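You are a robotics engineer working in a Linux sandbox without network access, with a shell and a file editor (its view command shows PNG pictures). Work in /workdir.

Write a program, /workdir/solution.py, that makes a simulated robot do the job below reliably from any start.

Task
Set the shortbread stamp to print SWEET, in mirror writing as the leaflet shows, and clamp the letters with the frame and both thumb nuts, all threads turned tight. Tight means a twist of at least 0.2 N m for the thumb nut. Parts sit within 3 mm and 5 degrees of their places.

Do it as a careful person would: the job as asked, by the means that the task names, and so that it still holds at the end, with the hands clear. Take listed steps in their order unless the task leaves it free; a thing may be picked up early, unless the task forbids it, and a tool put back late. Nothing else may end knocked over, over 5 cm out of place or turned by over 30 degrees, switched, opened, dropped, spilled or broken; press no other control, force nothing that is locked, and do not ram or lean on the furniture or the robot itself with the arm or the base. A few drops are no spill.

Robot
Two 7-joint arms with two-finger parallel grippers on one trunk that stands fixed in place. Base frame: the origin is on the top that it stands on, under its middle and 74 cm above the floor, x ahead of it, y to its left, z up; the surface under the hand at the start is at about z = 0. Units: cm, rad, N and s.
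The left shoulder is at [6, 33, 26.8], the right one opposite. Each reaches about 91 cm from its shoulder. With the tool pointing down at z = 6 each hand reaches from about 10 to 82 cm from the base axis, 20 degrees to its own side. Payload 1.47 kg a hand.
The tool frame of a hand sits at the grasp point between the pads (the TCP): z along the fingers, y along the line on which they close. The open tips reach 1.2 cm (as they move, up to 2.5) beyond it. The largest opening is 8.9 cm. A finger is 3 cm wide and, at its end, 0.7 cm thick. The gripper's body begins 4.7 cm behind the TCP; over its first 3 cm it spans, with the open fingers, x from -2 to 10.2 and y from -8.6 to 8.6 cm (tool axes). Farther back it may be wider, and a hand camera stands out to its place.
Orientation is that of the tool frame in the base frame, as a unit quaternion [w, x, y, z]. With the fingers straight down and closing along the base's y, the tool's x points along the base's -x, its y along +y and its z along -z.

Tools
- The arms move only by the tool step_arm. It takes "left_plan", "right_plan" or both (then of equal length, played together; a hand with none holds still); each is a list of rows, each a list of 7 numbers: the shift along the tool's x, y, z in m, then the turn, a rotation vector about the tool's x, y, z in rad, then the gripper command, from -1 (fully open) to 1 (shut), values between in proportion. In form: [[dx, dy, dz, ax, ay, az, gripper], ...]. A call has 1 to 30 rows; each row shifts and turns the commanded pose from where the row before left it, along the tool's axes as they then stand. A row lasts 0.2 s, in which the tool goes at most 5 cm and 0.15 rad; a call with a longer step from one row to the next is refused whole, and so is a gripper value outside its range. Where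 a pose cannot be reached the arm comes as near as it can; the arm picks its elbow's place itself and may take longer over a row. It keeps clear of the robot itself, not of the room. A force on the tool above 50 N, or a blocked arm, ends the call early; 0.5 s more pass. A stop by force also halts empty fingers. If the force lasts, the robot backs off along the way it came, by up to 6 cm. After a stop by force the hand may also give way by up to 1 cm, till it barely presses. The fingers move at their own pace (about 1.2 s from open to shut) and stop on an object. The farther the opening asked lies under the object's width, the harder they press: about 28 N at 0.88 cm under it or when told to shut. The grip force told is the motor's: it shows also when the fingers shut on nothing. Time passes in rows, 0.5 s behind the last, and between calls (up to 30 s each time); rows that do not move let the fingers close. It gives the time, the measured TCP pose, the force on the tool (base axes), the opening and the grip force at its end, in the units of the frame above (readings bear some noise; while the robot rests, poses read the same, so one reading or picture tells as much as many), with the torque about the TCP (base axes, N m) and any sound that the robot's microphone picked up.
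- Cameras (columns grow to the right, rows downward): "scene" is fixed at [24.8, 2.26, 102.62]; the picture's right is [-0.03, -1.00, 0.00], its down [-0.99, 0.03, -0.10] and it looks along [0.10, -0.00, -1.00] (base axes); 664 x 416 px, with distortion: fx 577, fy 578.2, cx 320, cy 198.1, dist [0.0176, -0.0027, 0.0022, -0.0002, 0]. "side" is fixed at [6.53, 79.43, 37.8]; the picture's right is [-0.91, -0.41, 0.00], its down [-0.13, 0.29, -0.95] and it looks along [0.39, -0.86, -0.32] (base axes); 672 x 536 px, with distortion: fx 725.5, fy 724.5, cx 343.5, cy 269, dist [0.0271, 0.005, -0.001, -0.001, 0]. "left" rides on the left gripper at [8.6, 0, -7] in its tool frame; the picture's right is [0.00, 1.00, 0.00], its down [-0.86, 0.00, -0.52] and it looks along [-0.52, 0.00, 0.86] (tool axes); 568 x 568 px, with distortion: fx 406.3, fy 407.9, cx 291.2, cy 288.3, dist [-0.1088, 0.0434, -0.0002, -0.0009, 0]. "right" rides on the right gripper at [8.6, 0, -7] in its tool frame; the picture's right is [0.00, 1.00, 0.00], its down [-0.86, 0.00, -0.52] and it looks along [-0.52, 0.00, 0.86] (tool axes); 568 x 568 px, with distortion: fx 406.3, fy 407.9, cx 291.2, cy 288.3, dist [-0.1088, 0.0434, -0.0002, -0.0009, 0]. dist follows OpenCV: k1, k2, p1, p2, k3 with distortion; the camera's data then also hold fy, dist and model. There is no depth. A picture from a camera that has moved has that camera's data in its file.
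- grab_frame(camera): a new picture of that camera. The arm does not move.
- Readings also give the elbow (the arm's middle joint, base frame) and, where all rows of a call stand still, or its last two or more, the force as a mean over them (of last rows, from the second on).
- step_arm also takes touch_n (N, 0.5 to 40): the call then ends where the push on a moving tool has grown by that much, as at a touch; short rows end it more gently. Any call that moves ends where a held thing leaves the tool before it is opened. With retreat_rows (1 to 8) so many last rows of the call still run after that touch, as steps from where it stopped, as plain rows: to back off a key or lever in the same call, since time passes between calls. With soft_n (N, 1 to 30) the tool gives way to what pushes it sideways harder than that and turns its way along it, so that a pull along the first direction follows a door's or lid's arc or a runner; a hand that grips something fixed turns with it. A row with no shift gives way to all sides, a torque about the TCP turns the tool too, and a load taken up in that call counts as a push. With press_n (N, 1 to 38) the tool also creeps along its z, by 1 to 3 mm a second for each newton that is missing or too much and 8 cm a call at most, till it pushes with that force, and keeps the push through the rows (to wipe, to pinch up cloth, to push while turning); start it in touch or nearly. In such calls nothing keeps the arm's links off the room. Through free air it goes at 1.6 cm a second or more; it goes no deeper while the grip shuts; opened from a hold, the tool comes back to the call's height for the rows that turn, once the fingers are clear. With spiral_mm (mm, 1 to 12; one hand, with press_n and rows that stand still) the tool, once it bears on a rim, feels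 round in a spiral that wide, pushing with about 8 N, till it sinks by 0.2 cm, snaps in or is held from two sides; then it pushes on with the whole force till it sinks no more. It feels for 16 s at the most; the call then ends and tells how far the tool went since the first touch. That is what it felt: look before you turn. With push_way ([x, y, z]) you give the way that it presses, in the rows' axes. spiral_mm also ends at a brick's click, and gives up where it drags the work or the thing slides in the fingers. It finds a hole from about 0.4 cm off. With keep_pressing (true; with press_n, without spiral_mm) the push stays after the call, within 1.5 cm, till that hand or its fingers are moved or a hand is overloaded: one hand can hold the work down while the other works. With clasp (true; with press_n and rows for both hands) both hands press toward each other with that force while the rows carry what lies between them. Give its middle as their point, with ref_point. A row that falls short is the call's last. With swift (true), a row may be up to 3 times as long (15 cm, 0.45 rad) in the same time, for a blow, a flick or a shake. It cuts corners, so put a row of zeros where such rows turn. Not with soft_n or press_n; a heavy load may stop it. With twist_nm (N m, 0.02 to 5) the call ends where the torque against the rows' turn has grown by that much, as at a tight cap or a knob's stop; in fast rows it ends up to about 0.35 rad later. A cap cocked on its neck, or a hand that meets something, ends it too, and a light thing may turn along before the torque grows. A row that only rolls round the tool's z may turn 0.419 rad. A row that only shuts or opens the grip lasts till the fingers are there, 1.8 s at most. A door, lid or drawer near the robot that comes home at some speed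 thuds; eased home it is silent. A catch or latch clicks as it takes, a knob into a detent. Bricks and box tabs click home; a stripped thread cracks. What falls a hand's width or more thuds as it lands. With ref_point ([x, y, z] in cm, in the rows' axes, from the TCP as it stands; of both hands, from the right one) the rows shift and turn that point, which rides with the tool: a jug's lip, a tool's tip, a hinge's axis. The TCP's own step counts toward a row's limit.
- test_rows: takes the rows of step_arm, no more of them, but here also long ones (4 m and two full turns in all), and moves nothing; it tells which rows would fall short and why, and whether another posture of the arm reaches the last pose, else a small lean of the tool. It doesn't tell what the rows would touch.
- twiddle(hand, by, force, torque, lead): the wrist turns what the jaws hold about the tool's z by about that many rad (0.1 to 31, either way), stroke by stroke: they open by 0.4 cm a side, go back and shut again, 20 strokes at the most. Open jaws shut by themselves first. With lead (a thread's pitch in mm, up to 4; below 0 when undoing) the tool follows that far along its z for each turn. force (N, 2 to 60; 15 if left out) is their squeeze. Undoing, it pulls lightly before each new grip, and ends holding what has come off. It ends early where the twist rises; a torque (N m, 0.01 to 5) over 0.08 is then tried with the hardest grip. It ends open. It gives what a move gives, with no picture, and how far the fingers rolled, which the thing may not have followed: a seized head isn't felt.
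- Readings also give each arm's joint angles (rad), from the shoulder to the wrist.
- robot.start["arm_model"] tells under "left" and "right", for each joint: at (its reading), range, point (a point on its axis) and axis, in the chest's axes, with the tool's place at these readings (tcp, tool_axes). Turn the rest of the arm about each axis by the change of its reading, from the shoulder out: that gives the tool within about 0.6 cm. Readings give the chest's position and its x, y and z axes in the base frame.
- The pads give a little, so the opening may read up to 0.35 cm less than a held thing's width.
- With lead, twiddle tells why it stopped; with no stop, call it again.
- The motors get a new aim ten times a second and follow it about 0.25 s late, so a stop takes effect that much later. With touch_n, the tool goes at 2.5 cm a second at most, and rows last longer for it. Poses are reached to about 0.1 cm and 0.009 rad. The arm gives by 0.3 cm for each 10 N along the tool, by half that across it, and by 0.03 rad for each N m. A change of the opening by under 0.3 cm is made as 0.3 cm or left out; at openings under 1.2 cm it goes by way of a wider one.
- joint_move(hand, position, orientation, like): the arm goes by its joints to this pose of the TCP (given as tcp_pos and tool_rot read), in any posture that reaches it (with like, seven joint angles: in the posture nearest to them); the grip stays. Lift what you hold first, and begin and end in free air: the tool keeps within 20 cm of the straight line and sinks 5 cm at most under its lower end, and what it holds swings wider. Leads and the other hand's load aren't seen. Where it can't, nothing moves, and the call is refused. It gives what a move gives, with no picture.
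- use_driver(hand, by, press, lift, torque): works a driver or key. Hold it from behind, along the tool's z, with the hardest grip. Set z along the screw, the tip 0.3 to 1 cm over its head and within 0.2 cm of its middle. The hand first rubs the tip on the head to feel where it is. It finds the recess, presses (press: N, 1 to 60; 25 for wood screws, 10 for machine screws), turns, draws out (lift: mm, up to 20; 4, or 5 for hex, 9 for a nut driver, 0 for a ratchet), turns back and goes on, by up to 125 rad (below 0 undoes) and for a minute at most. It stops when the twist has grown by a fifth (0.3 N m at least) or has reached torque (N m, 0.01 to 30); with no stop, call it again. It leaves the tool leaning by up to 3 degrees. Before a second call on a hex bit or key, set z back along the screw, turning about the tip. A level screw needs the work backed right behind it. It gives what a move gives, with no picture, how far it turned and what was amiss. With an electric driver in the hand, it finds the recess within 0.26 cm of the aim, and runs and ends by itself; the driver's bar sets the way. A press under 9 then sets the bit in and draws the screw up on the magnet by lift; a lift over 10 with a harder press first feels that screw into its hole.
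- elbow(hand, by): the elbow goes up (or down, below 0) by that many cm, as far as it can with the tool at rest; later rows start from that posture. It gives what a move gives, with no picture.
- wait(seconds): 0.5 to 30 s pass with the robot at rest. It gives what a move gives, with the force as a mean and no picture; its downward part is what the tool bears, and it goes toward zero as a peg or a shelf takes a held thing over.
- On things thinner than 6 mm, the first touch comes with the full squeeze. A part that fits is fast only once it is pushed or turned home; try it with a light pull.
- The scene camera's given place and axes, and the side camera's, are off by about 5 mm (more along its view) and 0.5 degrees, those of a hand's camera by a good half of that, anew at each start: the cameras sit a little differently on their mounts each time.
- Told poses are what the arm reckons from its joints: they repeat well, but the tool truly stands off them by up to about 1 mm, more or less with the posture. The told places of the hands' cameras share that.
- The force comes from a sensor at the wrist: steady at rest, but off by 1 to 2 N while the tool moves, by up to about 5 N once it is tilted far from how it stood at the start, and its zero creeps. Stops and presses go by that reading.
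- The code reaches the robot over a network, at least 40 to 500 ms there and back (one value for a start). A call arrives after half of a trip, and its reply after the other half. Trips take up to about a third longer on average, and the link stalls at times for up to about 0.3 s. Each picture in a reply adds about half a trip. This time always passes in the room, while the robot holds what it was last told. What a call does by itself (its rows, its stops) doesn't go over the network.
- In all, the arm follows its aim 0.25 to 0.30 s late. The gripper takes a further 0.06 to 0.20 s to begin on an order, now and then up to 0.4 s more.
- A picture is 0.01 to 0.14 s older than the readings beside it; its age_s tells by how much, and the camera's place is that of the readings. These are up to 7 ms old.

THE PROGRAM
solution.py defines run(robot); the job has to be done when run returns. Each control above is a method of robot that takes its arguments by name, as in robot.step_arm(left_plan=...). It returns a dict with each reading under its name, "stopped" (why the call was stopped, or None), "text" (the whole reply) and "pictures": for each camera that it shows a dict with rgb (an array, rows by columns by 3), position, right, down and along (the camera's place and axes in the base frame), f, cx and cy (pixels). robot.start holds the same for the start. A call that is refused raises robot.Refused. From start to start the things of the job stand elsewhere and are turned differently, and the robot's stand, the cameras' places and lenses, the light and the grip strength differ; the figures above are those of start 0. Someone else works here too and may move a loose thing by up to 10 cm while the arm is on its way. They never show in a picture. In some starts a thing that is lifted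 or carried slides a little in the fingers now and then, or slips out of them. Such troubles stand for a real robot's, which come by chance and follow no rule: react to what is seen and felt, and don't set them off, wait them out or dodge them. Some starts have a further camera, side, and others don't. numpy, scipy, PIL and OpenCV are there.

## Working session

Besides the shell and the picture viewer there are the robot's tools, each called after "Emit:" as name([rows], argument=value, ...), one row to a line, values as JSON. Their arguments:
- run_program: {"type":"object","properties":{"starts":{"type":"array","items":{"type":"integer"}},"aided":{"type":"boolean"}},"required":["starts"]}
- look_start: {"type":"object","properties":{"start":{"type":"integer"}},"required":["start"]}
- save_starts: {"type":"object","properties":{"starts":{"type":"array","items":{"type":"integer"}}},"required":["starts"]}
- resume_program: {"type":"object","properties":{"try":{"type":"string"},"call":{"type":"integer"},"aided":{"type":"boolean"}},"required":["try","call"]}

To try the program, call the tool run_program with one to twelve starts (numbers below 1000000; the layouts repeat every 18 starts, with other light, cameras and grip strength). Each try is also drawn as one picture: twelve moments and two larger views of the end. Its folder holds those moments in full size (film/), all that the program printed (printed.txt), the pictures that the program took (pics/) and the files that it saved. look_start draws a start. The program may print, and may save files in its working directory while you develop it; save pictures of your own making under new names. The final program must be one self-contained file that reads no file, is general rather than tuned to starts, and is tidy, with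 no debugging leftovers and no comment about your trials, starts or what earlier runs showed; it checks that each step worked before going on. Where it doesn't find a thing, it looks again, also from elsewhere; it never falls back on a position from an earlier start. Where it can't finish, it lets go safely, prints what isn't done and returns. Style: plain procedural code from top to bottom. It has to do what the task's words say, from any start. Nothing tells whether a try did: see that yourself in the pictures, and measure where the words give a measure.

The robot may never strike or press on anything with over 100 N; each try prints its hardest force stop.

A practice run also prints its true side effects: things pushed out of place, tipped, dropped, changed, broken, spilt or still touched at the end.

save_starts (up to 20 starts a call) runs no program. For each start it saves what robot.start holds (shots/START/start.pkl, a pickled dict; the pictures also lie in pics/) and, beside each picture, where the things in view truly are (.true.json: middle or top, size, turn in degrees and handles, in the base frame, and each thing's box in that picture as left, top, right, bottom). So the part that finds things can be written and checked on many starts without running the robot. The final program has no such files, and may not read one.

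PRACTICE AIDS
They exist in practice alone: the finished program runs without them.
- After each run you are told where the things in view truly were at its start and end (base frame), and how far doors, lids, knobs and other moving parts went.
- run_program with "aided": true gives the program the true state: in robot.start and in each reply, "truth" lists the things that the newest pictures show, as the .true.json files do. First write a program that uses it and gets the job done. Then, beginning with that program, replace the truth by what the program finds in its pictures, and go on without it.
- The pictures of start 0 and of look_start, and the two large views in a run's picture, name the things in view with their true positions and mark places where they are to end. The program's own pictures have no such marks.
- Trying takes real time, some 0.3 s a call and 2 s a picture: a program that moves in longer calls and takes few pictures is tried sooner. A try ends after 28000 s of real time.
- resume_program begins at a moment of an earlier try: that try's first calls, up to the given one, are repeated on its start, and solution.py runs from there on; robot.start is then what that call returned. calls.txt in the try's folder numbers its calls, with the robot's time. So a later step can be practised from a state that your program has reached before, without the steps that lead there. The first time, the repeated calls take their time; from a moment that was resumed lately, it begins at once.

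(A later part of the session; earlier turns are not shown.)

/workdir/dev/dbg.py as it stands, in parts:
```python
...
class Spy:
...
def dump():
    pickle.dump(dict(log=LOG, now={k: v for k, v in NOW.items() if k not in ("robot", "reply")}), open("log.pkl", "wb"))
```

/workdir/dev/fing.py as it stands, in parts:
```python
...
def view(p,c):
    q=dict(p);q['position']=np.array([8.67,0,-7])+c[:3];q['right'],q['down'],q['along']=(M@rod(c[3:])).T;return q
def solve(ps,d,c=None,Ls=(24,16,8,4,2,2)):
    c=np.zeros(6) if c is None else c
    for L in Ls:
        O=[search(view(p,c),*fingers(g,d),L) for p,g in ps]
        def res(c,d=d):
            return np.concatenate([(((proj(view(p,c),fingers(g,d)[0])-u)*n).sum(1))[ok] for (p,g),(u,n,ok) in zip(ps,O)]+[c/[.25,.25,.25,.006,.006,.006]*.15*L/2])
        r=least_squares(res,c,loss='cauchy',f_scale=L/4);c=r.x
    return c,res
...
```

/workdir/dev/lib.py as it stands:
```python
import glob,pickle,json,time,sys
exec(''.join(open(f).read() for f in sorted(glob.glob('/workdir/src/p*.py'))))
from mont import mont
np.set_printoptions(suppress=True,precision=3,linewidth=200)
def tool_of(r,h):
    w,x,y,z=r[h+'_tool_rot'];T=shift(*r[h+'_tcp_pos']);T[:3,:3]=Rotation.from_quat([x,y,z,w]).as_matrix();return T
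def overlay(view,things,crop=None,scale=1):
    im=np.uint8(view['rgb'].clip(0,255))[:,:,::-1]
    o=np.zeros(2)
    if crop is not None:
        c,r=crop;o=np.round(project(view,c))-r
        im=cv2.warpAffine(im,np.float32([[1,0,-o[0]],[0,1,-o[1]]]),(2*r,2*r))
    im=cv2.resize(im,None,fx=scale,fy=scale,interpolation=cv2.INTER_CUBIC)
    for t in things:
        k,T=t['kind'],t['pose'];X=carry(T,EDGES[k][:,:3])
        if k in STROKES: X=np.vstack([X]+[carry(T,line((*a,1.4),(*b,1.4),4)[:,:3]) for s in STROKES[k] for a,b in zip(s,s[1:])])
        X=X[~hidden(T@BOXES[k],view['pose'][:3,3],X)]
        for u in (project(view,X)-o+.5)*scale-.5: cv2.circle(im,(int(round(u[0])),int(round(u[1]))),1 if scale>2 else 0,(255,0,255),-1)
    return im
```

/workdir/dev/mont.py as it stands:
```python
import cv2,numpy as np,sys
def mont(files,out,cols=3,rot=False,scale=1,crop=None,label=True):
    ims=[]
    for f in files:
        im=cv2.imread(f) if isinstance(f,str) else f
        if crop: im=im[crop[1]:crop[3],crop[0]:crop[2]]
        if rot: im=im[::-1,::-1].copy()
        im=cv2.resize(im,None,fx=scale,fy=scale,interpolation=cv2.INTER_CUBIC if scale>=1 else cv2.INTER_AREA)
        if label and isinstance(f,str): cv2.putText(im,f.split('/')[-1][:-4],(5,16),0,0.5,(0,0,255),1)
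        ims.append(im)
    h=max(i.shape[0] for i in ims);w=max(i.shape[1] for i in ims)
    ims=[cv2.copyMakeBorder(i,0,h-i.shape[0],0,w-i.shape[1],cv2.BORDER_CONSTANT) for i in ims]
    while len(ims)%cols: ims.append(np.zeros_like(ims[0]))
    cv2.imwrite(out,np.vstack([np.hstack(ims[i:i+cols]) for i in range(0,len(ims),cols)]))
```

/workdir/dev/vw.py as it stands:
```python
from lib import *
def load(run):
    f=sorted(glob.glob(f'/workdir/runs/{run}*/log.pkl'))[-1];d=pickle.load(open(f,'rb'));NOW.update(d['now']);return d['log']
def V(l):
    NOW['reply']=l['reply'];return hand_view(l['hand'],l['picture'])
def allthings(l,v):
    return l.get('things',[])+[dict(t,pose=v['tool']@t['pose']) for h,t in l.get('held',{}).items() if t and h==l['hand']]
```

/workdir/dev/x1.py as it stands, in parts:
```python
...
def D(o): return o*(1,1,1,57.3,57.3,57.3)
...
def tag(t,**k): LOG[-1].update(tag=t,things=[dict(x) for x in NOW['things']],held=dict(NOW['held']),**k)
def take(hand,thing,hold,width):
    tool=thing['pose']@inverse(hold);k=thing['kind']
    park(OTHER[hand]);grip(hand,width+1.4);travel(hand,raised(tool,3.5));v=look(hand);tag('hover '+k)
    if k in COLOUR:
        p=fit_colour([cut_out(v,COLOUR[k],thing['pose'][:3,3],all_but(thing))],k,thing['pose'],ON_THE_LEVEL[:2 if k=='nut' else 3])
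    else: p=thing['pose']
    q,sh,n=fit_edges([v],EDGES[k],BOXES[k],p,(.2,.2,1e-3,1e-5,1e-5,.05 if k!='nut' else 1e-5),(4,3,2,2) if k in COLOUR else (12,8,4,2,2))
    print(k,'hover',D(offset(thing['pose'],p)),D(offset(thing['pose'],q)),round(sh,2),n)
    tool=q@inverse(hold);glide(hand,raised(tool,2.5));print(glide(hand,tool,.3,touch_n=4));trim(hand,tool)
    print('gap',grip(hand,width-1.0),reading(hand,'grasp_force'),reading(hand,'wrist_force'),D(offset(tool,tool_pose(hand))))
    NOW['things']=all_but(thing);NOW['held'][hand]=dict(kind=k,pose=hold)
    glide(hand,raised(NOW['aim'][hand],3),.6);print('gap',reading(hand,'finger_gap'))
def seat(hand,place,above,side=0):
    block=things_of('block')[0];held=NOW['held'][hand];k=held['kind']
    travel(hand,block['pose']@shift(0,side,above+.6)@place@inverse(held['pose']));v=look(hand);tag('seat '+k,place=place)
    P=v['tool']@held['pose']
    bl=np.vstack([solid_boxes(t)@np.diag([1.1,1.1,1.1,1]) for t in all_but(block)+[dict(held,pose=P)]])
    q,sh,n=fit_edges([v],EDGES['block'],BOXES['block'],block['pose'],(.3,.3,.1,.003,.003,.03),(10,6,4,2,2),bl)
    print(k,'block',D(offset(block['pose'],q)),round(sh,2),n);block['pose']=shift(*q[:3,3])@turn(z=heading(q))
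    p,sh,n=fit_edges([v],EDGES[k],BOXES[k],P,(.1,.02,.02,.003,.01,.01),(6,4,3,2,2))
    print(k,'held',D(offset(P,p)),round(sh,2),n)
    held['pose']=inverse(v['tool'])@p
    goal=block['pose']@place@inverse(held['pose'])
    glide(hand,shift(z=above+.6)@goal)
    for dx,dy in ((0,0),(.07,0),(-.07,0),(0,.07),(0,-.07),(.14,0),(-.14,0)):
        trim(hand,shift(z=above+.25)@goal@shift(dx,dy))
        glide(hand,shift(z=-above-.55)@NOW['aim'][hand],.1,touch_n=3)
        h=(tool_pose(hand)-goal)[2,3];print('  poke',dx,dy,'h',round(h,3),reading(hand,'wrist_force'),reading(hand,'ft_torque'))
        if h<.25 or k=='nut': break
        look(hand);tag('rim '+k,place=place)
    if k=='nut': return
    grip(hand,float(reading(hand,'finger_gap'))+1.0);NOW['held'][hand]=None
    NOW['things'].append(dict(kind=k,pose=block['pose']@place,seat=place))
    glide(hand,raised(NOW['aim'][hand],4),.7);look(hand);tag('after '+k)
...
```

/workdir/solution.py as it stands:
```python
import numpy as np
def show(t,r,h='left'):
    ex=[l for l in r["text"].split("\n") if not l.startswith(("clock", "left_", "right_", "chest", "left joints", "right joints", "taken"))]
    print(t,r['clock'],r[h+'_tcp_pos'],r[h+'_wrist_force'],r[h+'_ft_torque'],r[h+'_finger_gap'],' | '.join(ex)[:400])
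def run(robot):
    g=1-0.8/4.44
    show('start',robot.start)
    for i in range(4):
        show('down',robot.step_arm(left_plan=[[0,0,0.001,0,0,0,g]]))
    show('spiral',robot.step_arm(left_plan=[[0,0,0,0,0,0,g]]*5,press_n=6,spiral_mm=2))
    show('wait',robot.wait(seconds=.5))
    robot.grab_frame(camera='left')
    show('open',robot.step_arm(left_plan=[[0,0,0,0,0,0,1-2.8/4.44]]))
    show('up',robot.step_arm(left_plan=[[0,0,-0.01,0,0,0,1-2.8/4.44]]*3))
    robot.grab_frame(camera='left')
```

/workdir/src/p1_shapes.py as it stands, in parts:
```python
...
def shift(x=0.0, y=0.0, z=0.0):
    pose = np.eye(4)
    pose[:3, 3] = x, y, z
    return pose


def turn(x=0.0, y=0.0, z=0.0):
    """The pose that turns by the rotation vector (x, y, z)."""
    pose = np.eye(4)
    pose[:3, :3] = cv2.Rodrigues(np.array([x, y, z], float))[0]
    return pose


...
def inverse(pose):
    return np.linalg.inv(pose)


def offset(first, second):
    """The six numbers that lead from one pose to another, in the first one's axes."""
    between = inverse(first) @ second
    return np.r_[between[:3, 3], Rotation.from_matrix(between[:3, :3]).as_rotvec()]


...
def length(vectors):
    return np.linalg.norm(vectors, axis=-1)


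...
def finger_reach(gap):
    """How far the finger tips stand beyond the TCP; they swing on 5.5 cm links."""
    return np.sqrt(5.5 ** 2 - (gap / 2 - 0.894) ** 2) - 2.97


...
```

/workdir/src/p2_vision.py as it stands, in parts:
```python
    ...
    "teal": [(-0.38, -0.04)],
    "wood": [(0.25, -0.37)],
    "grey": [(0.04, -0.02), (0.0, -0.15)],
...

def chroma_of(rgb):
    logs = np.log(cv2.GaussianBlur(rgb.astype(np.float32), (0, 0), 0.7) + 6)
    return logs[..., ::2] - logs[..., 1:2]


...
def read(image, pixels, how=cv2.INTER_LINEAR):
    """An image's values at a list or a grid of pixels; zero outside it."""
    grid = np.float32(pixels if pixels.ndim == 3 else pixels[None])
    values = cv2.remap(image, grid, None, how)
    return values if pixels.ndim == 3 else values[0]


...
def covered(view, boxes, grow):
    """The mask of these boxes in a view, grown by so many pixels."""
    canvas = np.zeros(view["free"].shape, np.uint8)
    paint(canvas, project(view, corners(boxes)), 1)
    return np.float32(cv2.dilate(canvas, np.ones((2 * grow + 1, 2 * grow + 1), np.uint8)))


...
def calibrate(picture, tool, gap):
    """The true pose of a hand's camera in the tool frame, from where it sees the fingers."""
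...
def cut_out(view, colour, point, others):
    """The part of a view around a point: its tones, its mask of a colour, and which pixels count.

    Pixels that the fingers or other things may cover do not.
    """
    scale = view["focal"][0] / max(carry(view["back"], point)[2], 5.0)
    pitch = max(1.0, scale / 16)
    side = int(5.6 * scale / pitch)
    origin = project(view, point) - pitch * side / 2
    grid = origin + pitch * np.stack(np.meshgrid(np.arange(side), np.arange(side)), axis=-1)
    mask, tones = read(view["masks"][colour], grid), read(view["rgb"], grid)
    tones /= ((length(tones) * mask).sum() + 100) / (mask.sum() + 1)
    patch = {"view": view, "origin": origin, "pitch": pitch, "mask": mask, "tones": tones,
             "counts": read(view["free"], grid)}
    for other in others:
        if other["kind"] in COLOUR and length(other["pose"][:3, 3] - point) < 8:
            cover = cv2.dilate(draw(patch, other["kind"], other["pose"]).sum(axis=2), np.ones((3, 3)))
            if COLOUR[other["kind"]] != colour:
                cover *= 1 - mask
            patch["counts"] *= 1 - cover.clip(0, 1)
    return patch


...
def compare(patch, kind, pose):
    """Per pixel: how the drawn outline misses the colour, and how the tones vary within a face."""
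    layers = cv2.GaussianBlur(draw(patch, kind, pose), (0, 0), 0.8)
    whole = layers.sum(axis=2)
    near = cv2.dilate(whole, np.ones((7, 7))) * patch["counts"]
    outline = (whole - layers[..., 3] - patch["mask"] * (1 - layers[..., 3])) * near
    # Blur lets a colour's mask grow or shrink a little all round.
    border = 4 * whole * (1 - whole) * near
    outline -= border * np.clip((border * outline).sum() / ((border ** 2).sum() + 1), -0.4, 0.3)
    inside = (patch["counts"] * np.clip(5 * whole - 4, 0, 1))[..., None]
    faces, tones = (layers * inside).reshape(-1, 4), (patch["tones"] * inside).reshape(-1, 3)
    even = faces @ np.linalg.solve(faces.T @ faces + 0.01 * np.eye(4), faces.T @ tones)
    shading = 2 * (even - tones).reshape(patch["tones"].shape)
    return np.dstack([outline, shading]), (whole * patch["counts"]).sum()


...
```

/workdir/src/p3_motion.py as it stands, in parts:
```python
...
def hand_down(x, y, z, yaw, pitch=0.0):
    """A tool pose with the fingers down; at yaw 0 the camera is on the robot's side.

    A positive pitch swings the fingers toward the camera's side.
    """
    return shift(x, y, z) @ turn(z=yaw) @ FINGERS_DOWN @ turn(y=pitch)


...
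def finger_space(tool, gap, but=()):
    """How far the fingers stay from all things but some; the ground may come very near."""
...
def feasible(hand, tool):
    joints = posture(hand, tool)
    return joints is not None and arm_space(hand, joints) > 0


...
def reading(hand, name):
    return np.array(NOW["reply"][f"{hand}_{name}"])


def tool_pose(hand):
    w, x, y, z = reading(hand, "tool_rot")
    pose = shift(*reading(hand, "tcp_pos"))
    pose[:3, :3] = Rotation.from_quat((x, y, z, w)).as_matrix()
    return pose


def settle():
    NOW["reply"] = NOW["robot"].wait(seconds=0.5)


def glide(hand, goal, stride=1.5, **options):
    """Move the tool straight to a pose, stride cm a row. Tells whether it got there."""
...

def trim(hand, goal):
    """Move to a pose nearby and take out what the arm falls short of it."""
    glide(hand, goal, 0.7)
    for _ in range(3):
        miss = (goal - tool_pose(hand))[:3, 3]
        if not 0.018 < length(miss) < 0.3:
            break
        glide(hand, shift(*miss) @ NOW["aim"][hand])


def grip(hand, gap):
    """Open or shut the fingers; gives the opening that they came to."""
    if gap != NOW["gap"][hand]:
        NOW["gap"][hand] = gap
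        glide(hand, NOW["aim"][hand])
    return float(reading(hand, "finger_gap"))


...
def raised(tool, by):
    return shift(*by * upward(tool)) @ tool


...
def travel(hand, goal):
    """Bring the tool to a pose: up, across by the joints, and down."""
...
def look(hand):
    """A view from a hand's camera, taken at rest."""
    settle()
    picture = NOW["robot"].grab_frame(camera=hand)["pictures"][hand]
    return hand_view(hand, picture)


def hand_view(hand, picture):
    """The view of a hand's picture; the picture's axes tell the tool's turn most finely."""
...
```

```bash
cd /workdir/dev && cat > t7.py <<'E'
from lib import *
NAME={'red':'S','blue':'W','yellow':'E','green':'T','orange':'A','purple':'L','thumb':'nut'}
Z={}
for f in sorted(glob.glob('/workdir/runs/00[78]*/log.pkl')):
    d=pickle.load(open(f,'rb'));NOW.update(d['now'])
    if 'start' in d['now']:
        S=d['now']['start'];NOW['mount']={h:calibrate(S['pictures'][h],tool_of(S,h),WIDEST)[0] for h in HANDS}
    for l in d['log'][4 if 'start' in d['now'] else 0:]:
        NOW['reply']=l['reply'];v=hand_view(l['hand'],l['picture']);ch=chroma_of(l['picture']['rgb'])-NOW['cast'][l['hand']];allc=0
        for t in l['truth']:
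            k=NAME.get(t['name'].split()[0])
            if not k: continue
            T=shift(*t['centre'])@turn(z=np.radians(t['yaw']));allc=allc+covered(v,(T@box(1.8,1.8,1.8))[None],2)
            if t['tilt'] or t['centre'][2]>2.3: continue
            sc=406/length(v['pose'][:3,3]-T[:3,3]);e=int(.12*sc)+1
            m=cv2.erode(covered(v,T@BOXES[k][:2] if k!='nut' else (T@box(.85,.85,(.54,.55)))[None],0),np.ones((2*e+1,)*2))*v['free']
            if k!='nut': m*=1-covered(v,T@BOXES[k][2:],e)
            Z.setdefault(k,[]).append(ch[m>.5])
        g=covered(v,(NOW['board']@box(38,(-22,7),(-.8,0)))[None],0)*v['free']*(allc==0)
        Z.setdefault('bg',[]).append(ch[g>.5][::20])
pickle.dump({k:np.vstack(z) for k,z in Z.items()},open('chroma.pkl','wb'))
E
python t7.py; cat > t8.py <<'E'
from lib import *
Z=pickle.load(open('chroma.pkl','rb'));im=np.zeros((900,900,3));f=lambda c:(np.array(c)+(1.3,2.0))*300
cols=dict(S=(0,0,255),W=(255,80,0),E=(0,255,255),T=(0,255,0),A=(0,120,255),L=(255,0,200),nut=(200,200,0),bg=(200,200,200))
for k,z in Z.items():
    H=np.histogram2d(*f(z).T[::-1],bins=225,range=[[0,900]]*2)[0];H=np.log1p(H/H.max()*(3000 if k=='bg' else 100));H/=H.max()
    im+=cv2.resize(H,(900,900),interpolation=0)[...,None]*cols[k]
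    away={n:np.min([length(z-o) for o in t],axis=0) for n,t in CHROMA.items()};b=np.argmin(list(away.values()),0)
    print(k,{n:round(float((b==i).mean()),4) for i,n in enumerate(away) if (b==i).mean()>.0005})
im=np.uint8(im.clip(0,255))
for n,t in CHROMA.items():
    for o in t: cv2.putText(im,'+'+n[:2],tuple((f(o)+(-5,4)).astype(int).tolist()),0,.4,(255,255,255))
for x in np.arange(-1,1.6,.5): im[::6,int(f((x,0))[0])]=255
for y in np.arange(-1.5,1,.5): im[int(f((0,y))[1]),::6]=255
cv2.imwrite('m1.png',im)
E
python t8.py
```

```text
S {'wood': 0.0063, 'red': 0.9703, 'yellow': 0.0032, 'orange': 0.02}
W {'grey': 0.0623, 'blue': 0.9372}
E {'wood': 0.003, 'yellow': 0.9969}
nut {'wood': 0.0016, 'yellow': 0.9967, 'orange': 0.0015}
A {'wood': 0.0302, 'grey': 0.0008, 'orange': 0.9691}
L {'blue': 0.0049, 'purple': 0.9951}
bg {'teal': 0.3457, 'wood': 0.6101, 'grey': 0.0439}
T {'teal': 0.0148, 'wood': 0.002, 'grey': 0.0017, 'yellow': 0.1157, 'green': 0.8659}
```

View /workdir/dev/m1.png

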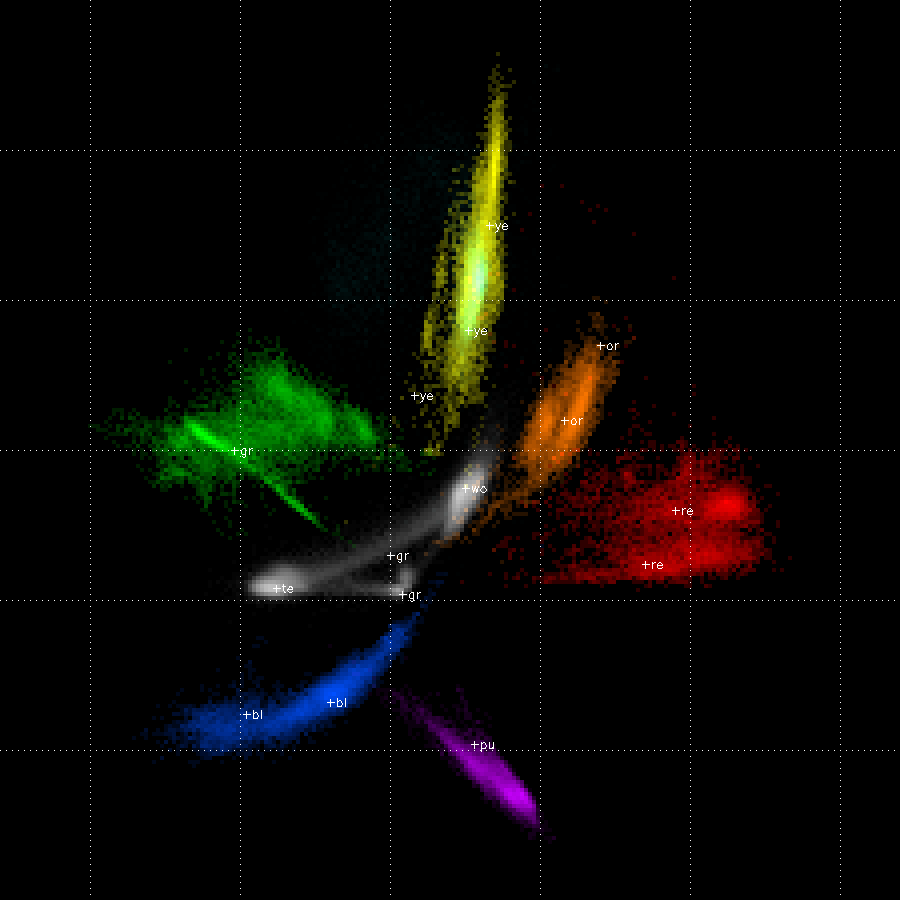

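```bash
cd /workdir && python - <<'E'
p='src/p2_vision.py';s=open(p).read()
old=s[s.index('    "wood": [(0.25'):s.index('}\n\n\ndef chroma_of')]
s=s.replace(old,'''    "wood": [(0.25, -0.37), (0.3, -0.45)],
    "grey": [(0.04, -0.04), (0.0, -0.19)],
    "red": [(0.85, -0.12), (1.05, -0.3), (0.7, -0.2)],
    "blue": [(-0.5, 0.4), (-0.2, 0.32), (-0.05, 0.19)],
    "yellow": [(0.26, -0.9), (0.33, -1.25), (0.13, -0.66)],
    "green": [(-0.58, -0.52), (-0.35, -0.68), (-0.19, -0.56), (-0.38, -0.38)],
    "orange": [(0.56, -0.58), (0.68, -0.78)],
    "purple": [(0.35, 0.55), (0.2, 0.42)],
''')
s=s.replace('''    mask, tones = read(view["masks"][colour], grid), read(view["rgb"], grid)
    tones /= ((length(tones) * mask).sum() + 100) / (mask.sum() + 1)
''','''    mask = read(view["masks"][colour], grid)
    tones = np.log(read(view["rgb"], grid).mean(axis=2) + 10)
''')
old=s[s.index('    inside = (patch["counts"] * np.clip(5'):s.index('    return np.dstack([outline, shading])')]
s=s.replace(old,'''    inside = patch["counts"] * np.clip(5 * whole - 4, 0, 1)
    faces, tones = (layers * inside[..., None]).reshape(-1, 4), (patch["tones"] * inside).ravel()
    even = faces @ np.linalg.solve(faces.T @ faces + 0.01 * np.eye(4), faces.T @ tones)
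    shading = 1.5 * (even - tones).reshape(inside.shape)
''')
open(p,'w').write(s)
p='src/p3_motion.py';s=open(p).read()
s=s[:s.index('def trim(')]+s[s.index('def grip('):]
open(p,'w').write(s)
p='dev/x1.py';s=open(p).read()
s=s.replace(";trim(hand,tool)","").replace("dict(kind=k,pose=hold)","dict(kind=k,pose=shift(*(inverse(tool_pose(hand))@q)[:3,3]*(1,0,1))@FINGERS_DOWN)")
old=s[s.index("    for dx,dy in"):s.index("    if k=='nut': return")]
s=s.replace(old,'''    glide(hand,shift(z=above+.3)@goal)
    glide(hand,shift(z=-.4)@goal,.1,touch_n=2);settle()
    print('  touch',D(offset(goal,tool_pose(hand))),reading(hand,'wrist_force'),reading(hand,'ft_torque'))
    if (tool_pose(hand)-goal)[2,3]>.3 and k!='nut':
        look(hand);tag('rim '+k,place=place)
        glide(hand,NOW['aim'][hand],press_n=6,spiral_mm=2.5)
        print('  spiral',D(offset(goal,tool_pose(hand))),reading(hand,'wrist_force'),reading(hand,'ft_torque'))
''')
open(p,'w').write(s)
E
cat src/p*.py dev/dbg.py dev/x1.py > solution.py; cd dev;  (python t6.py 360 363 369 374 >o1.txt & python t6.py 371 375 377 373 > o2.txt; wait; cat o1.txt o2.txt | grep -v board)
```

```text
  ! E yellow letter tile [-0.015 -0.327 -0.84 ] 0 0 0 0.06
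  ! T green letter tile [-0.024  0.004 -0.04 ] -95 0 90 0.02
   block 0.00 frame 0.00 E 0.06 E 0.06 A 0.06 T 0.02 W 0.03 S 0.10 L 0.06 nut 0.04 nut 0.02 missing [] 11.6 4.0
  ! nut thumb nut [0.053 0.212 0.751] 0 3 20 0.05
   block 0.00 frame 0.00 E 0.12 T 0.08 E 0.04 A 0.06 W 0.10 nut 0.04 S 0.07 L 0.04 nut 0.05 missing [] 11.5 4.1
  ! frame letter frame [-0.016  0.026 -0.438] 0 2 0 0
  ! nut thumb nut [-0.14   0.623  1.151] 0 23 0 0.04
   block 0.00 frame 0.00 E 0.04 W 0.04 A 0.08 E 0.04 T 0.05 L 0.05 S 0.06 nut 0.04 nut 0.10 missing [] 11.5 4.1
  ! E yellow letter tile [ 0.259 -0.432 -0.04 ] 119 0 90 0.15
   block 0.00 frame 0.00 E 0.15 W 0.04 S 0.15 A 0.07 T 0.04 E 0.21 L 0.07 nut 0.04 nut 0.02 missing [] 11.6 3.9
  ! frame letter frame [ 0.187  0.083 -0.997] 0 5 0 0
  ! E yellow letter tile [-0.161 -0.013 -0.04 ] -35 0 90 0.04
  ! nut thumb nut [0.053 0.652 1.151] 0 23 0 0.03
   block 0.00 frame 0.00 L 0.06 W 0.11 A 0.08 E 0.04 E 0.04 T 0.14 S 0.10 nut 0.03 nut 0.02 missing [] 11.1 3.8
  ! frame letter frame [ 0.143  0.186 -0.919] 0 5 0 0
  ! T green letter tile [ 0.446  0.004 -0.34 ] 173 -20 20 0.09
  ! nut thumb nut [-0.044  0.244  0.751] 0 -3 26 0.03
   block 0.00 frame 0.00 E 0.10 A 0.06 W 0.06 T 0.09 E 0.06 L 0.07 S 0.10 nut 0.02 nut 0.03 missing [] 11.5 4.1
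  ! nut thumb nut [-0.113  0.375  0.751] 0 0 23 0.04
  ! nut thumb nut [-0.74  -0.313  1.04 ] 0 71 19 0.19
   block 0.00 frame 0.00 E 0.04 E 0.10 L 0.05 A 0.07 T 0.07 W 0.04 S 0.08 nut 0.04 nut 0.19 missing [] 11.4 4.4
  ! S red letter tile [-0.12   0.355  0.76 ] -2 0 0 0.06
  ! E yellow letter tile [0.015 0.099 0.76 ] 178 0 90 0.02
   block 0.00 frame 0.00 L 0.04 S 0.06 T 0.06 W 0.07 A 0.06 E 0.02 E 0.07 nut 0.05 nut 0.05 missing [] 11.1 3.8
```

Emit:
run_program(starts=[6], aided=true)

```text
start 6: the program ran to its end; ended at 385 s after 222 calls; force stops 0; side effects: stamp nut0 is still touched; picture: runs/010_start6/film.png
truly, at the start (base frame, cm): stamp block middle [42.8, 10.2, 2.8], turned -89.0 degrees; red letter tile middle [35.9, 22.9, 1.4], turned 176.0 degrees; blue letter tile middle [31.0, 16.3, 1.4], turned 109.0 degrees; yellow letter tile middle [35.9, 33.8, 1.4], turned -56.0 degrees; yellow letter tile middle [48.6, 52.5, 1.4], turned 129.0 degrees; green letter tile middle [30.3, 23.9, 1.4], turned 40.0 degrees; letter frame middle [50.3, -11.2, 2.3], turned -89.0 degrees; thumb nut middle [49.6, 10.3, 1.4], turned 94.0 degrees; thumb nut middle [38.2, -15.2, 1.4], turned -131.0 degrees; stamp leaflet middle [63.4, 10.5, 13.3], turned -89.0 degrees; teal work board middle [45.8, 10.3, 1.0], turned -89.0 degrees; orange letter tile middle [40.9, 39.2, 2.2], turned -89.0 degrees; purple letter tile middle [49.5, 33.8, 2.2], turned 1.0 degrees
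truly, at the end (base frame, cm): stamp block middle [42.6, 10.2, 2.8], turned -89.0 degrees; red letter tile middle [39.0, 6.8, 1.9], turned -172.0 degrees; blue letter tile middle [42.7, 8.3, 3.8], turned -89.0 degrees; yellow letter tile middle [42.6, 10.2, 3.8], turned -89.0 degrees; yellow letter tile middle [42.6, 12.1, 3.8], turned -90.0 degrees; green letter tile middle [42.6, 14.1, 3.8], turned -89.0 degrees; letter frame middle [42.6, 10.2, 3.5], turned -89.0 degrees; thumb nut middle [42.8, 2.4, 4.8], turned 96.0 degrees; thumb nut middle [38.2, -15.2, 1.4], turned -131.0 degrees; teal work board middle [45.8, 10.3, 1.0], turned -89.0 degrees; stamp leaflet middle [63.4, 10.5, 13.3], turned -89.0 degrees; purple letter tile middle [49.5, 33.8, 2.2], turned 1.0 degrees; orange letter tile middle [40.9, 39.2, 2.2], turned -89.0 degrees
09 -0.002 -0.029  0.009] 0.96 131
E held [-0.051 -0.    -0.002  0.001  0.029 -0.011] 0.78 21
   > 246.6 step_arm stopped in row 5 (left hand): touch
  touch [ 0.009  0.015 -0.839 -0.001  0.029  0.097] [ 0.1  0.1 -0.2] [-0.01  0.01 -0.01]
   > 252.1 step_arm the left tool went since the first touch: [-0.17, 0.03, -0.71] | stopped in row 1 (left hand): it sank and bears again, or is held from two sides; the commanded pose is now the measured one
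  spiral [ 0.05  -0.095 -0.079  0.162 -0.132  0.583] [ 0.2 -0.4  0.6] [0.01 0.01 0.  ]
T [30.211 23.873  1.4  ] [40.15  0.  ] 0.12592504639942437
T hover [0.039 0.009 0.    0.    0.    1.519] [ 0.001 -0.005 -0.     0.    -0.     0.625] 0.93 126
True
gap 1.79 27.4 [ 0.2  0.  -0.2] [-0.014  0.017  0.03   0.028  0.255  0.173]
gap 1.79
T block [ 0.007 -0.085  0.018 -0.012  0.011  0.345] 0.94 88
T held [ 0.01  -0.     0.001 -0.004 -0.074  0.039] 0.26 10
   > 296.4 step_arm stopped in row 4 (left hand): touch
  touch [-0.     0.051 -0.976  0.246  0.009  0.069] [ 0.2  0.  -0.4] [0.02 0.03 0.  ]
   > 301.8 step_arm the left tool went since the first touch: [-0.11, 0.05, -0.7] | stopped in row 1 (left hand): it sank and bears again, or is held from two sides; the commanded pose is now the measured one
  spiral [ 0.03  -0.049 -0.276  0.003  0.088 -0.418] [0.4 0.  0.3] [-0.01  0.07  0.  ]
frame hover [0. 0. 0. 0. 0. 0.] [-0.013  0.068 -0.    -0.    -0.     0.13 ] 0.89 259
True
gap 4.42 26.1 [-0.1 -0.3  1.1] [-0.014  0.002  0.003 -0.082  0.08   0.164]
gap 4.42
frame block [-0.031 -0.065 -0.045 -0.004 -0.043  0.41 ] 0.96 79
frame held [-0.036 -0.006 -0.026  0.016  0.059  0.192] 0.8 200
   > 337.7 step_arm stopped in row 24 (right hand): touch
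  touch [ 0.007 -0.03  -0.162 -0.178  0.057  0.002] [ 0.4 -0.1 -0.1] [0.02 0.03 0.01]
{'kind': 'nut', 'pose': array([[ 0.992, -0.128,  0.   , 49.569],
       [ 0.128,  0.992,  0.   , 10.312],
       [ 0.   ,  0.   ,  1.   ,  1.35 ],
       [ 0.   ,  0.   ,  0.   ,  1.   ]]), 'misfit': np.float64(0.03933492201537841), 'inspected': True}
nut hover [-0.063  0.001  0.     0.     0.     0.   ] [-0.031  0.002 -0.     0.     0.     0.   ] 0.71 68
True
gap 2.56 27.7 [ 0.2  0.  -0.3] [-0.043 -0.064 -0.039  0.229 -0.     0.   ]
gap 2.56
nut block [ 0.     0.035  0.002 -0.    -0.     0.008] 0.71 27
nut held [ 0.005 -0.001 -0.002  0.006  0.154  0.   ] 0.97 74
   > 383.7 step_arm stopped in row 9 (right hand): touch
  touch [-0.001  0.007  0.135 -0.003 -0.075  0.143] [-0.2 -0.6  0. ] [ 0.15 -0.02  0.01]
```

```bash
cd /workdir && sed 's/| stopped in row . (left hand)://; s/; the commanded pose is now the measured one//' runs/010_start6/printed.txt | sed -n 2,48p | grep -v '^True\|^gap'; tail -4 runs/010_start6/calls.txt; cd dev; python - <<'E'
from vw import *
L=load('010')
ims=[]
for l in L:
    if l.get('tag') in('rim S','after S','rim T','seat frame','after frame','seat nut'):
        v=V(l);ims.append(overlay(v,allthings(l,v)))
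mont(ims,'m1.png',cols=3)
E
```

```text
S [35.901 22.904  1.4  ] [-4.292  0.   ] 0.12622281646005779
S hover [-0.004 -0.009  0.     0.     0.    -0.639] [-0.018 -0.013 -0.     0.    -0.     0.195] 0.87 113
   > 89.4 joint_move stopped (left hand): the held thing left the tool
S block [-0.076  0.031 -0.053  0.023  0.16   0.012] 0.99 247
S held [ 0.014 -0.     0.     0.    -0.01  -0.004] 0.43 6
  touch [ 0.051 -0.026  0.3   -0.082  0.07   0.046] [0.1 0.5 0. ] [-0.08  0.    0.  ]
W [31.013 16.302  1.4  ] [109.248   0.   ] 0.07674495409089956
W hover [-0.002 -0.04   0.     0.     0.     0.095] [-0.045 -0.048 -0.     0.    -0.     0.264] 0.87 116
W block [ 0.017 -0.017 -0.004  0.001 -0.003 -0.017] 0.99 205
W held [ 0.011  0.     0.001  0.005  0.235 -0.069] 0.82 27
   > 147.6 step_arm stopped in row 6 (left hand): touch
  touch [ 0.032  0.046 -0.786 -0.086  0.154  0.095] [0.1 0.4 0.1] [-0.02  0.01  0.01]
   > 152.8 step_arm the left tool went since the first touch: [-0.07, 0.05, -0.7]  it sank and bears again, or is held from two sides
  spiral [ 0.056 -0.004 -0.076  0.321 -0.087  0.256] [0.2 0.4 0.5] [-0.05 -0.01  0.  ]
E [35.92  33.803  1.4  ] [-56.672   0.   ] 0.09257981201247764
E hover [-0.054 -0.013  0.     0.     0.    -0.531] [-0.024 -0.011  0.     0.    -0.     0.858] 0.78 104
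E block [-0.009 -0.044 -0.018 -0.02  -0.027 -0.272] 0.99 182
E held [-0.019  0.    -0.001  0.     0.009 -0.012] 0.86 25
   > 202.9 step_arm stopped in row 14 (left hand): touch
  touch [-0.008  0.009 -0.059 -0.163  0.009 -0.234] [-0.2  0.   0.1] [-0.03 -0.04 -0.01]
E [48.617 52.52   1.4  ] [128.5   0. ] 0.11460218878517348
E hover [-0.088 -0.04   0.     0.     0.    -0.245] [ 0.032  0.003  0.     0.    -0.    -0.773] 0.76 99
E block [ 0.03  -0.012  0.009 -0.002 -0.029  0.009] 0.96 131
E held [-0.051 -0.    -0.002  0.001  0.029 -0.011] 0.78 21
   > 246.6 step_arm stopped in row 5 (left hand): touch
  touch [ 0.009  0.015 -0.839 -0.001  0.029  0.097] [ 0.1  0.1 -0.2] [-0.01  0.01 -0.01]
   > 252.1 step_arm the left tool went since the first touch: [-0.17, 0.03, -0.71]  it sank and bears again, or is held from two sides
  spiral [ 0.05  -0.095 -0.079  0.162 -0.132  0.583] [ 0.2 -0.4  0.6] [0.01 0.01 0.  ]
T [30.211 23.873  1.4  ] [40.15  0.  ] 0.12592504639942437
T hover [0.039 0.009 0.    0.    0.    1.519] [ 0.001 -0.005 -0.     0.    -0.     0.625] 0.93 126
T block [ 0.007 -0.085  0.018 -0.012  0.011  0.345] 0.94 88
T held [ 0.01  -0.     0.001 -0.004 -0.074  0.039] 0.26 10
219 380.4 s step_arm
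220 381.3 s step_arm
221 383.7 s step_arm
222 384.7 s wait
```

View /workdir/dev/m1.png

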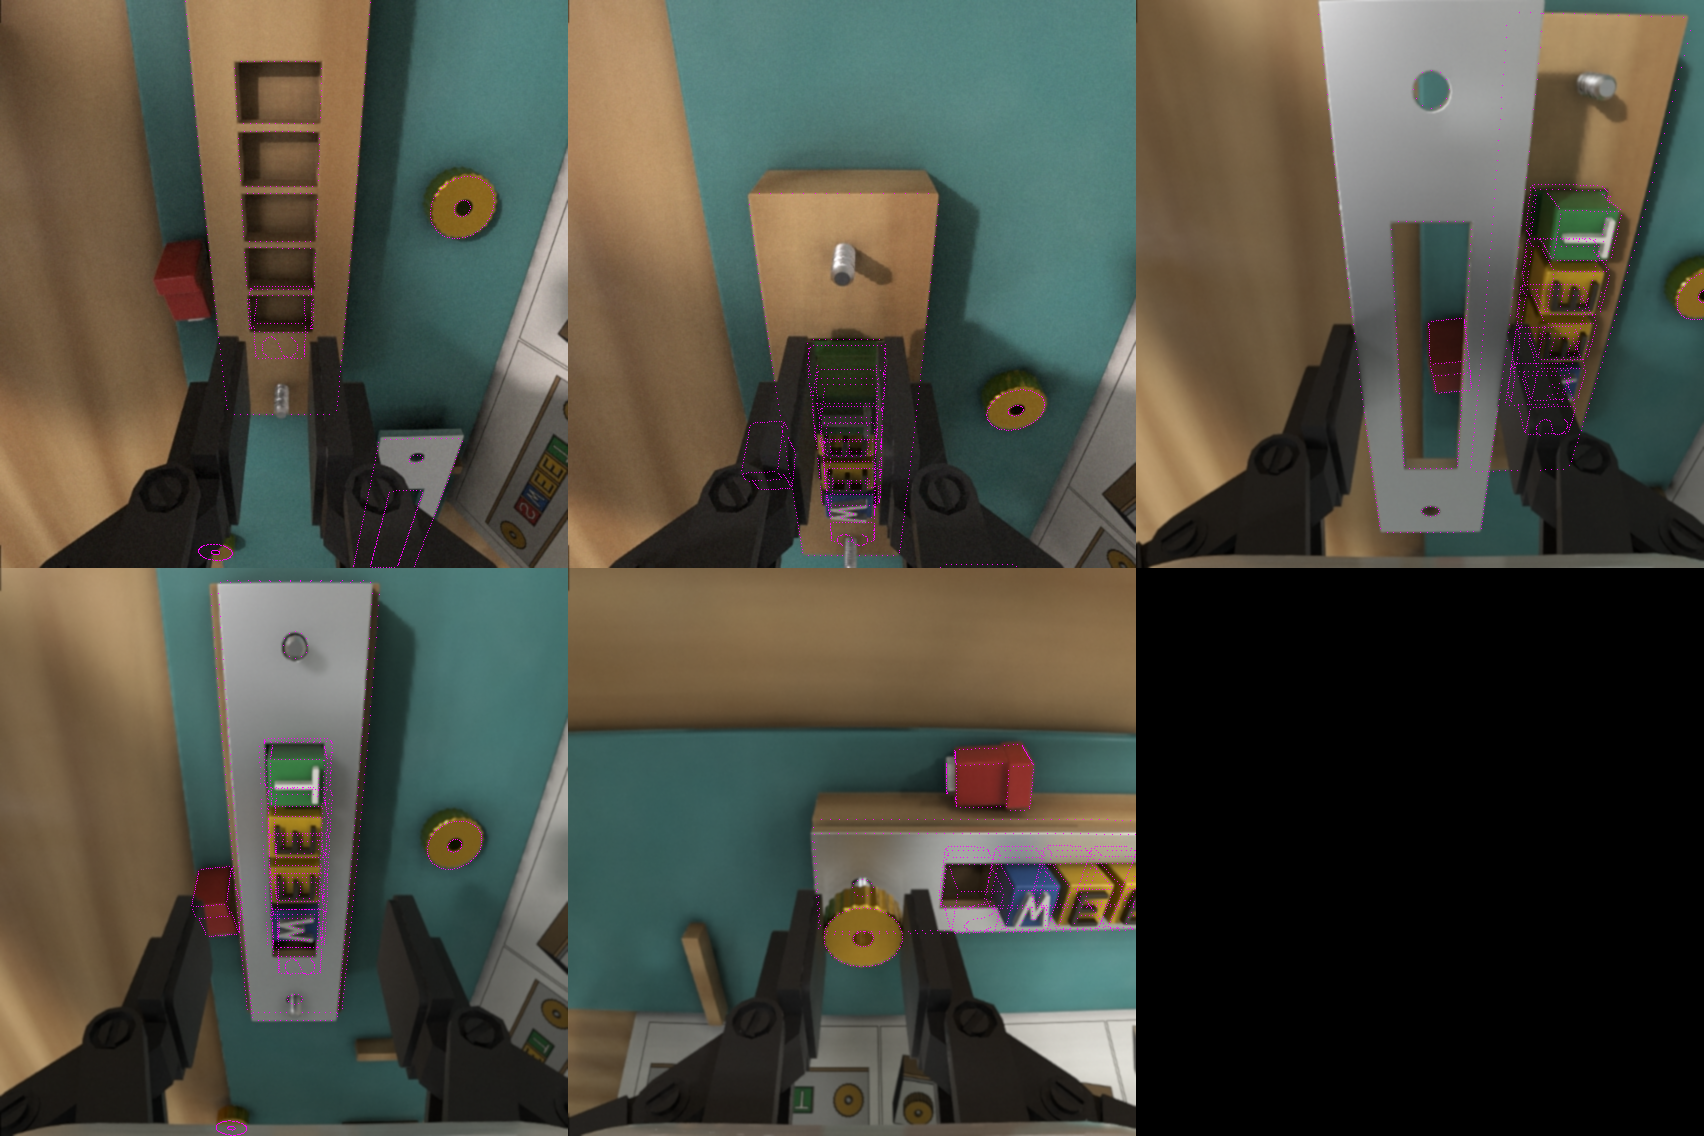

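```bash
cd /workdir && cat > solution.py <<'E'
import numpy as np
def show(t,r,h='right'):
    ex=[l for l in r["text"].split("\n") if not l.startswith(("clock", "left_", "right_", "chest", "left joints", "right joints", "taken"))]
    print(t,r['clock'],r[h+'_tcp_pos'],r[h+'_wrist_force'],r[h+'_ft_torque'],r[h+'_finger_gap'],r[h+'_joint angles'][6],' | '.join(ex)[:600],r['stopped'],[k for k in r if not k.startswith(('left','right','chest'))])
def run(robot):
    g=1-1.4/4.44
    show('start',robot.start)
    show('press',robot.step_arm(right_plan=[[0,0,0,0,0,0,g]]*5,press_n=4))
    for i in range(3):
        show('tw',robot.twiddle(hand='right',by=20,force=15,torque=0.3,lead=1.0))
        robot.grab_frame(camera='right')
E
```

```text
(no output)
```

Emit:
resume_program(try="010_start6", call=222)

```text
start 6: the program ran to its end; ended at 548 s after 7 calls; force stops 0; side effects: none; picture: runs/011_start6/film.png
truly, at the start (base frame, cm): stamp block middle [42.8, 10.2, 2.8], turned -89.0 degrees; red letter tile middle [35.9, 22.9, 1.4], turned 176.0 degrees; blue letter tile middle [31.0, 16.3, 1.4], turned 109.0 degrees; yellow letter tile middle [35.9, 33.8, 1.4], turned -56.0 degrees; yellow letter tile middle [48.6, 52.5, 1.4], turned 129.0 degrees; green letter tile middle [30.3, 23.9, 1.4], turned 40.0 degrees; letter frame middle [50.3, -11.2, 2.3], turned -89.0 degrees; thumb nut middle [49.6, 10.3, 1.4], turned 94.0 degrees; thumb nut middle [38.2, -15.2, 1.4], turned -131.0 degrees; stamp leaflet middle [63.4, 10.5, 13.3], turned -89.0 degrees; teal work board middle [45.8, 10.3, 1.0], turned -89.0 degrees; orange letter tile middle [40.9, 39.2, 2.2], turned -89.0 degrees; purple letter tile middle [49.5, 33.8, 2.2],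 turned 1.0 degrees
truly, at the end (base frame, cm): stamp block middle [46.9, 8.7, 2.8], turned -129.0 degrees; red letter tile middle [39.1, 6.8, 1.9], turned -172.0 degrees; blue letter tile middle [45.8, 7.2, 3.8], turned -129.0 degrees; yellow letter tile middle [47.0, 8.7, 3.8], turned -129.0 degrees; yellow letter tile middle [48.2, 10.3, 3.8], turned -129.0 degrees; green letter tile middle [49.4, 11.8, 3.8], turned -129.0 degrees; letter frame middle [47.0, 8.7, 3.5], turned -129.0 degrees; thumb nut middle [42.0, 2.7, 4.2], turned 48.0 degrees; thumb nut middle [38.2, -15.2, 1.4], turned -131.0 degrees; teal work board middle [45.8, 10.3, 1.0], turned -89.0 degrees; stamp leaflet middle [64.4, 10.0, 13.3], turned -90.0 degrees; purple letter tile middle [49.5, 33.8, 2.2], turned 1.0 degrees; orange letter tile middle [40.9, 39.2, 2.2], turned -89.0 degrees
start 384.7 [42.76, 2.42, 7.25] [-0.2, -0.6, 0.0] [0.15, -0.02, 0.01] 2.56 -2.379  None ['stopped', 'text', 'clock', 'pictures', 'arm_model']
press 386.3 [42.77, 2.43, 7.25] [-1.6, -2.2, 4.0] [0.11, 0.03, 0.01] 2.56 -2.379  None ['stopped', 'text', 'clock', 'pictures']
tw 450.9 [42.8, 2.61, 6.99] [0.0, 0.0, -0.2] [0.0, -0.01, 0.01] 3.84 1.859 fingers rolled: 20.001 | strokes: 7 None ['stopped', 'text', 'clock', 'fingers rolled', 'strokes', 'pictures']
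tw 513.8 [42.59, 2.6, 6.84] [-0.5, 0.1, 0.0] [0.0, -0.09, 0.01] 3.81 3.063 fingers rolled: 17.104 | strokes: 6 None ['stopped', 'text', 'clock', 'fingers rolled', 'strokes', 'pictures']
tw 548.2 [42.27, 2.78, 6.78] [0.1, 0.2, -0.2] [-0.02, -0.02, 0.01] 3.81 0.614 fingers rolled: 3.194 | strokes: 4 | stopped: the twist at the wrist rose to the torque asked for the twist at the wrist rose to the torque asked for ['stopped', 'text', 'clock', 'fingers rolled', 'strokes', 'pictures']
```

```bash
cd /workdir && cat > dev/x2.py <<'E'

def show(t,r,h='right'):
    NOW['reply']=r
    print(t,r['clock'],r[h+'_tcp_pos'],r[h+'_wrist_force'],r[h+'_ft_torque'],r[h+'_finger_gap'],r[h+'_joint angles'][6],'L',r['left_wrist_force'],r['left_ft_torque'])
def run(robot):
    robot=Spy(robot);s=robot.start
    chest=shift(*s['chest position']); chest[:3,:3]=np.transpose(s['chest axes'])
    NOW.update(robot=robot,reply=s,arms=s['arm_model'],chest=chest,things=[],held=dict.fromkeys(HANDS),gap=dict(left=3,right=1.4),setbacks=0)
    NOW['aim']={h:tool_pose(h) for h in HANDS};NOW['board']=shift(45.8,10.3,.8)@turn(z=np.radians(-89))
    B=shift(42.6,10.2,3.2)@turn(z=np.radians(-89));NOW['things']=[dict(kind='block',pose=B)]
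    tool=B@hand_down(-7.8,0,-1.0,0,-.5)@shift(z=-finger_reach(5))
    print(feasible('left',tool),finger_space(tool,7,NOW['things']))
    grip('left',7);travel('left',raised(tool,4));glide('left',tool,.4,touch_n=4);print(grip('left',4.0))
    g=1-1.4/4.44
    show('held',NOW['reply'])
    for i in range(4):
        r=robot.twiddle(hand='right',by=20,force=15,torque=0.35,lead=1.0);show('tw',r)
        if r['stopped']: break
    robot.grab_frame(camera='right')
    show('shut',robot.step_arm(right_plan=[[0,0,0,0,0,0,g]]))
    for i in range(6): show('turn',robot.step_arm(right_plan=[[0,0,0,0,0,0.02,g]]))
    show('open',robot.step_arm(right_plan=[[0,0,0,0,0,0,1-3.5/4.44]]))
    show('shut',robot.step_arm(right_plan=[[0,0,0,0,0,0,g]]))
    for i in range(10): show('back',robot.step_arm(right_plan=[[0,0,0,0,0,-0.02*(1+i//2),g]]))
E
cat src/p*.py dev/dbg.py dev/x2.py > solution.py
```

```text
(no output)
```

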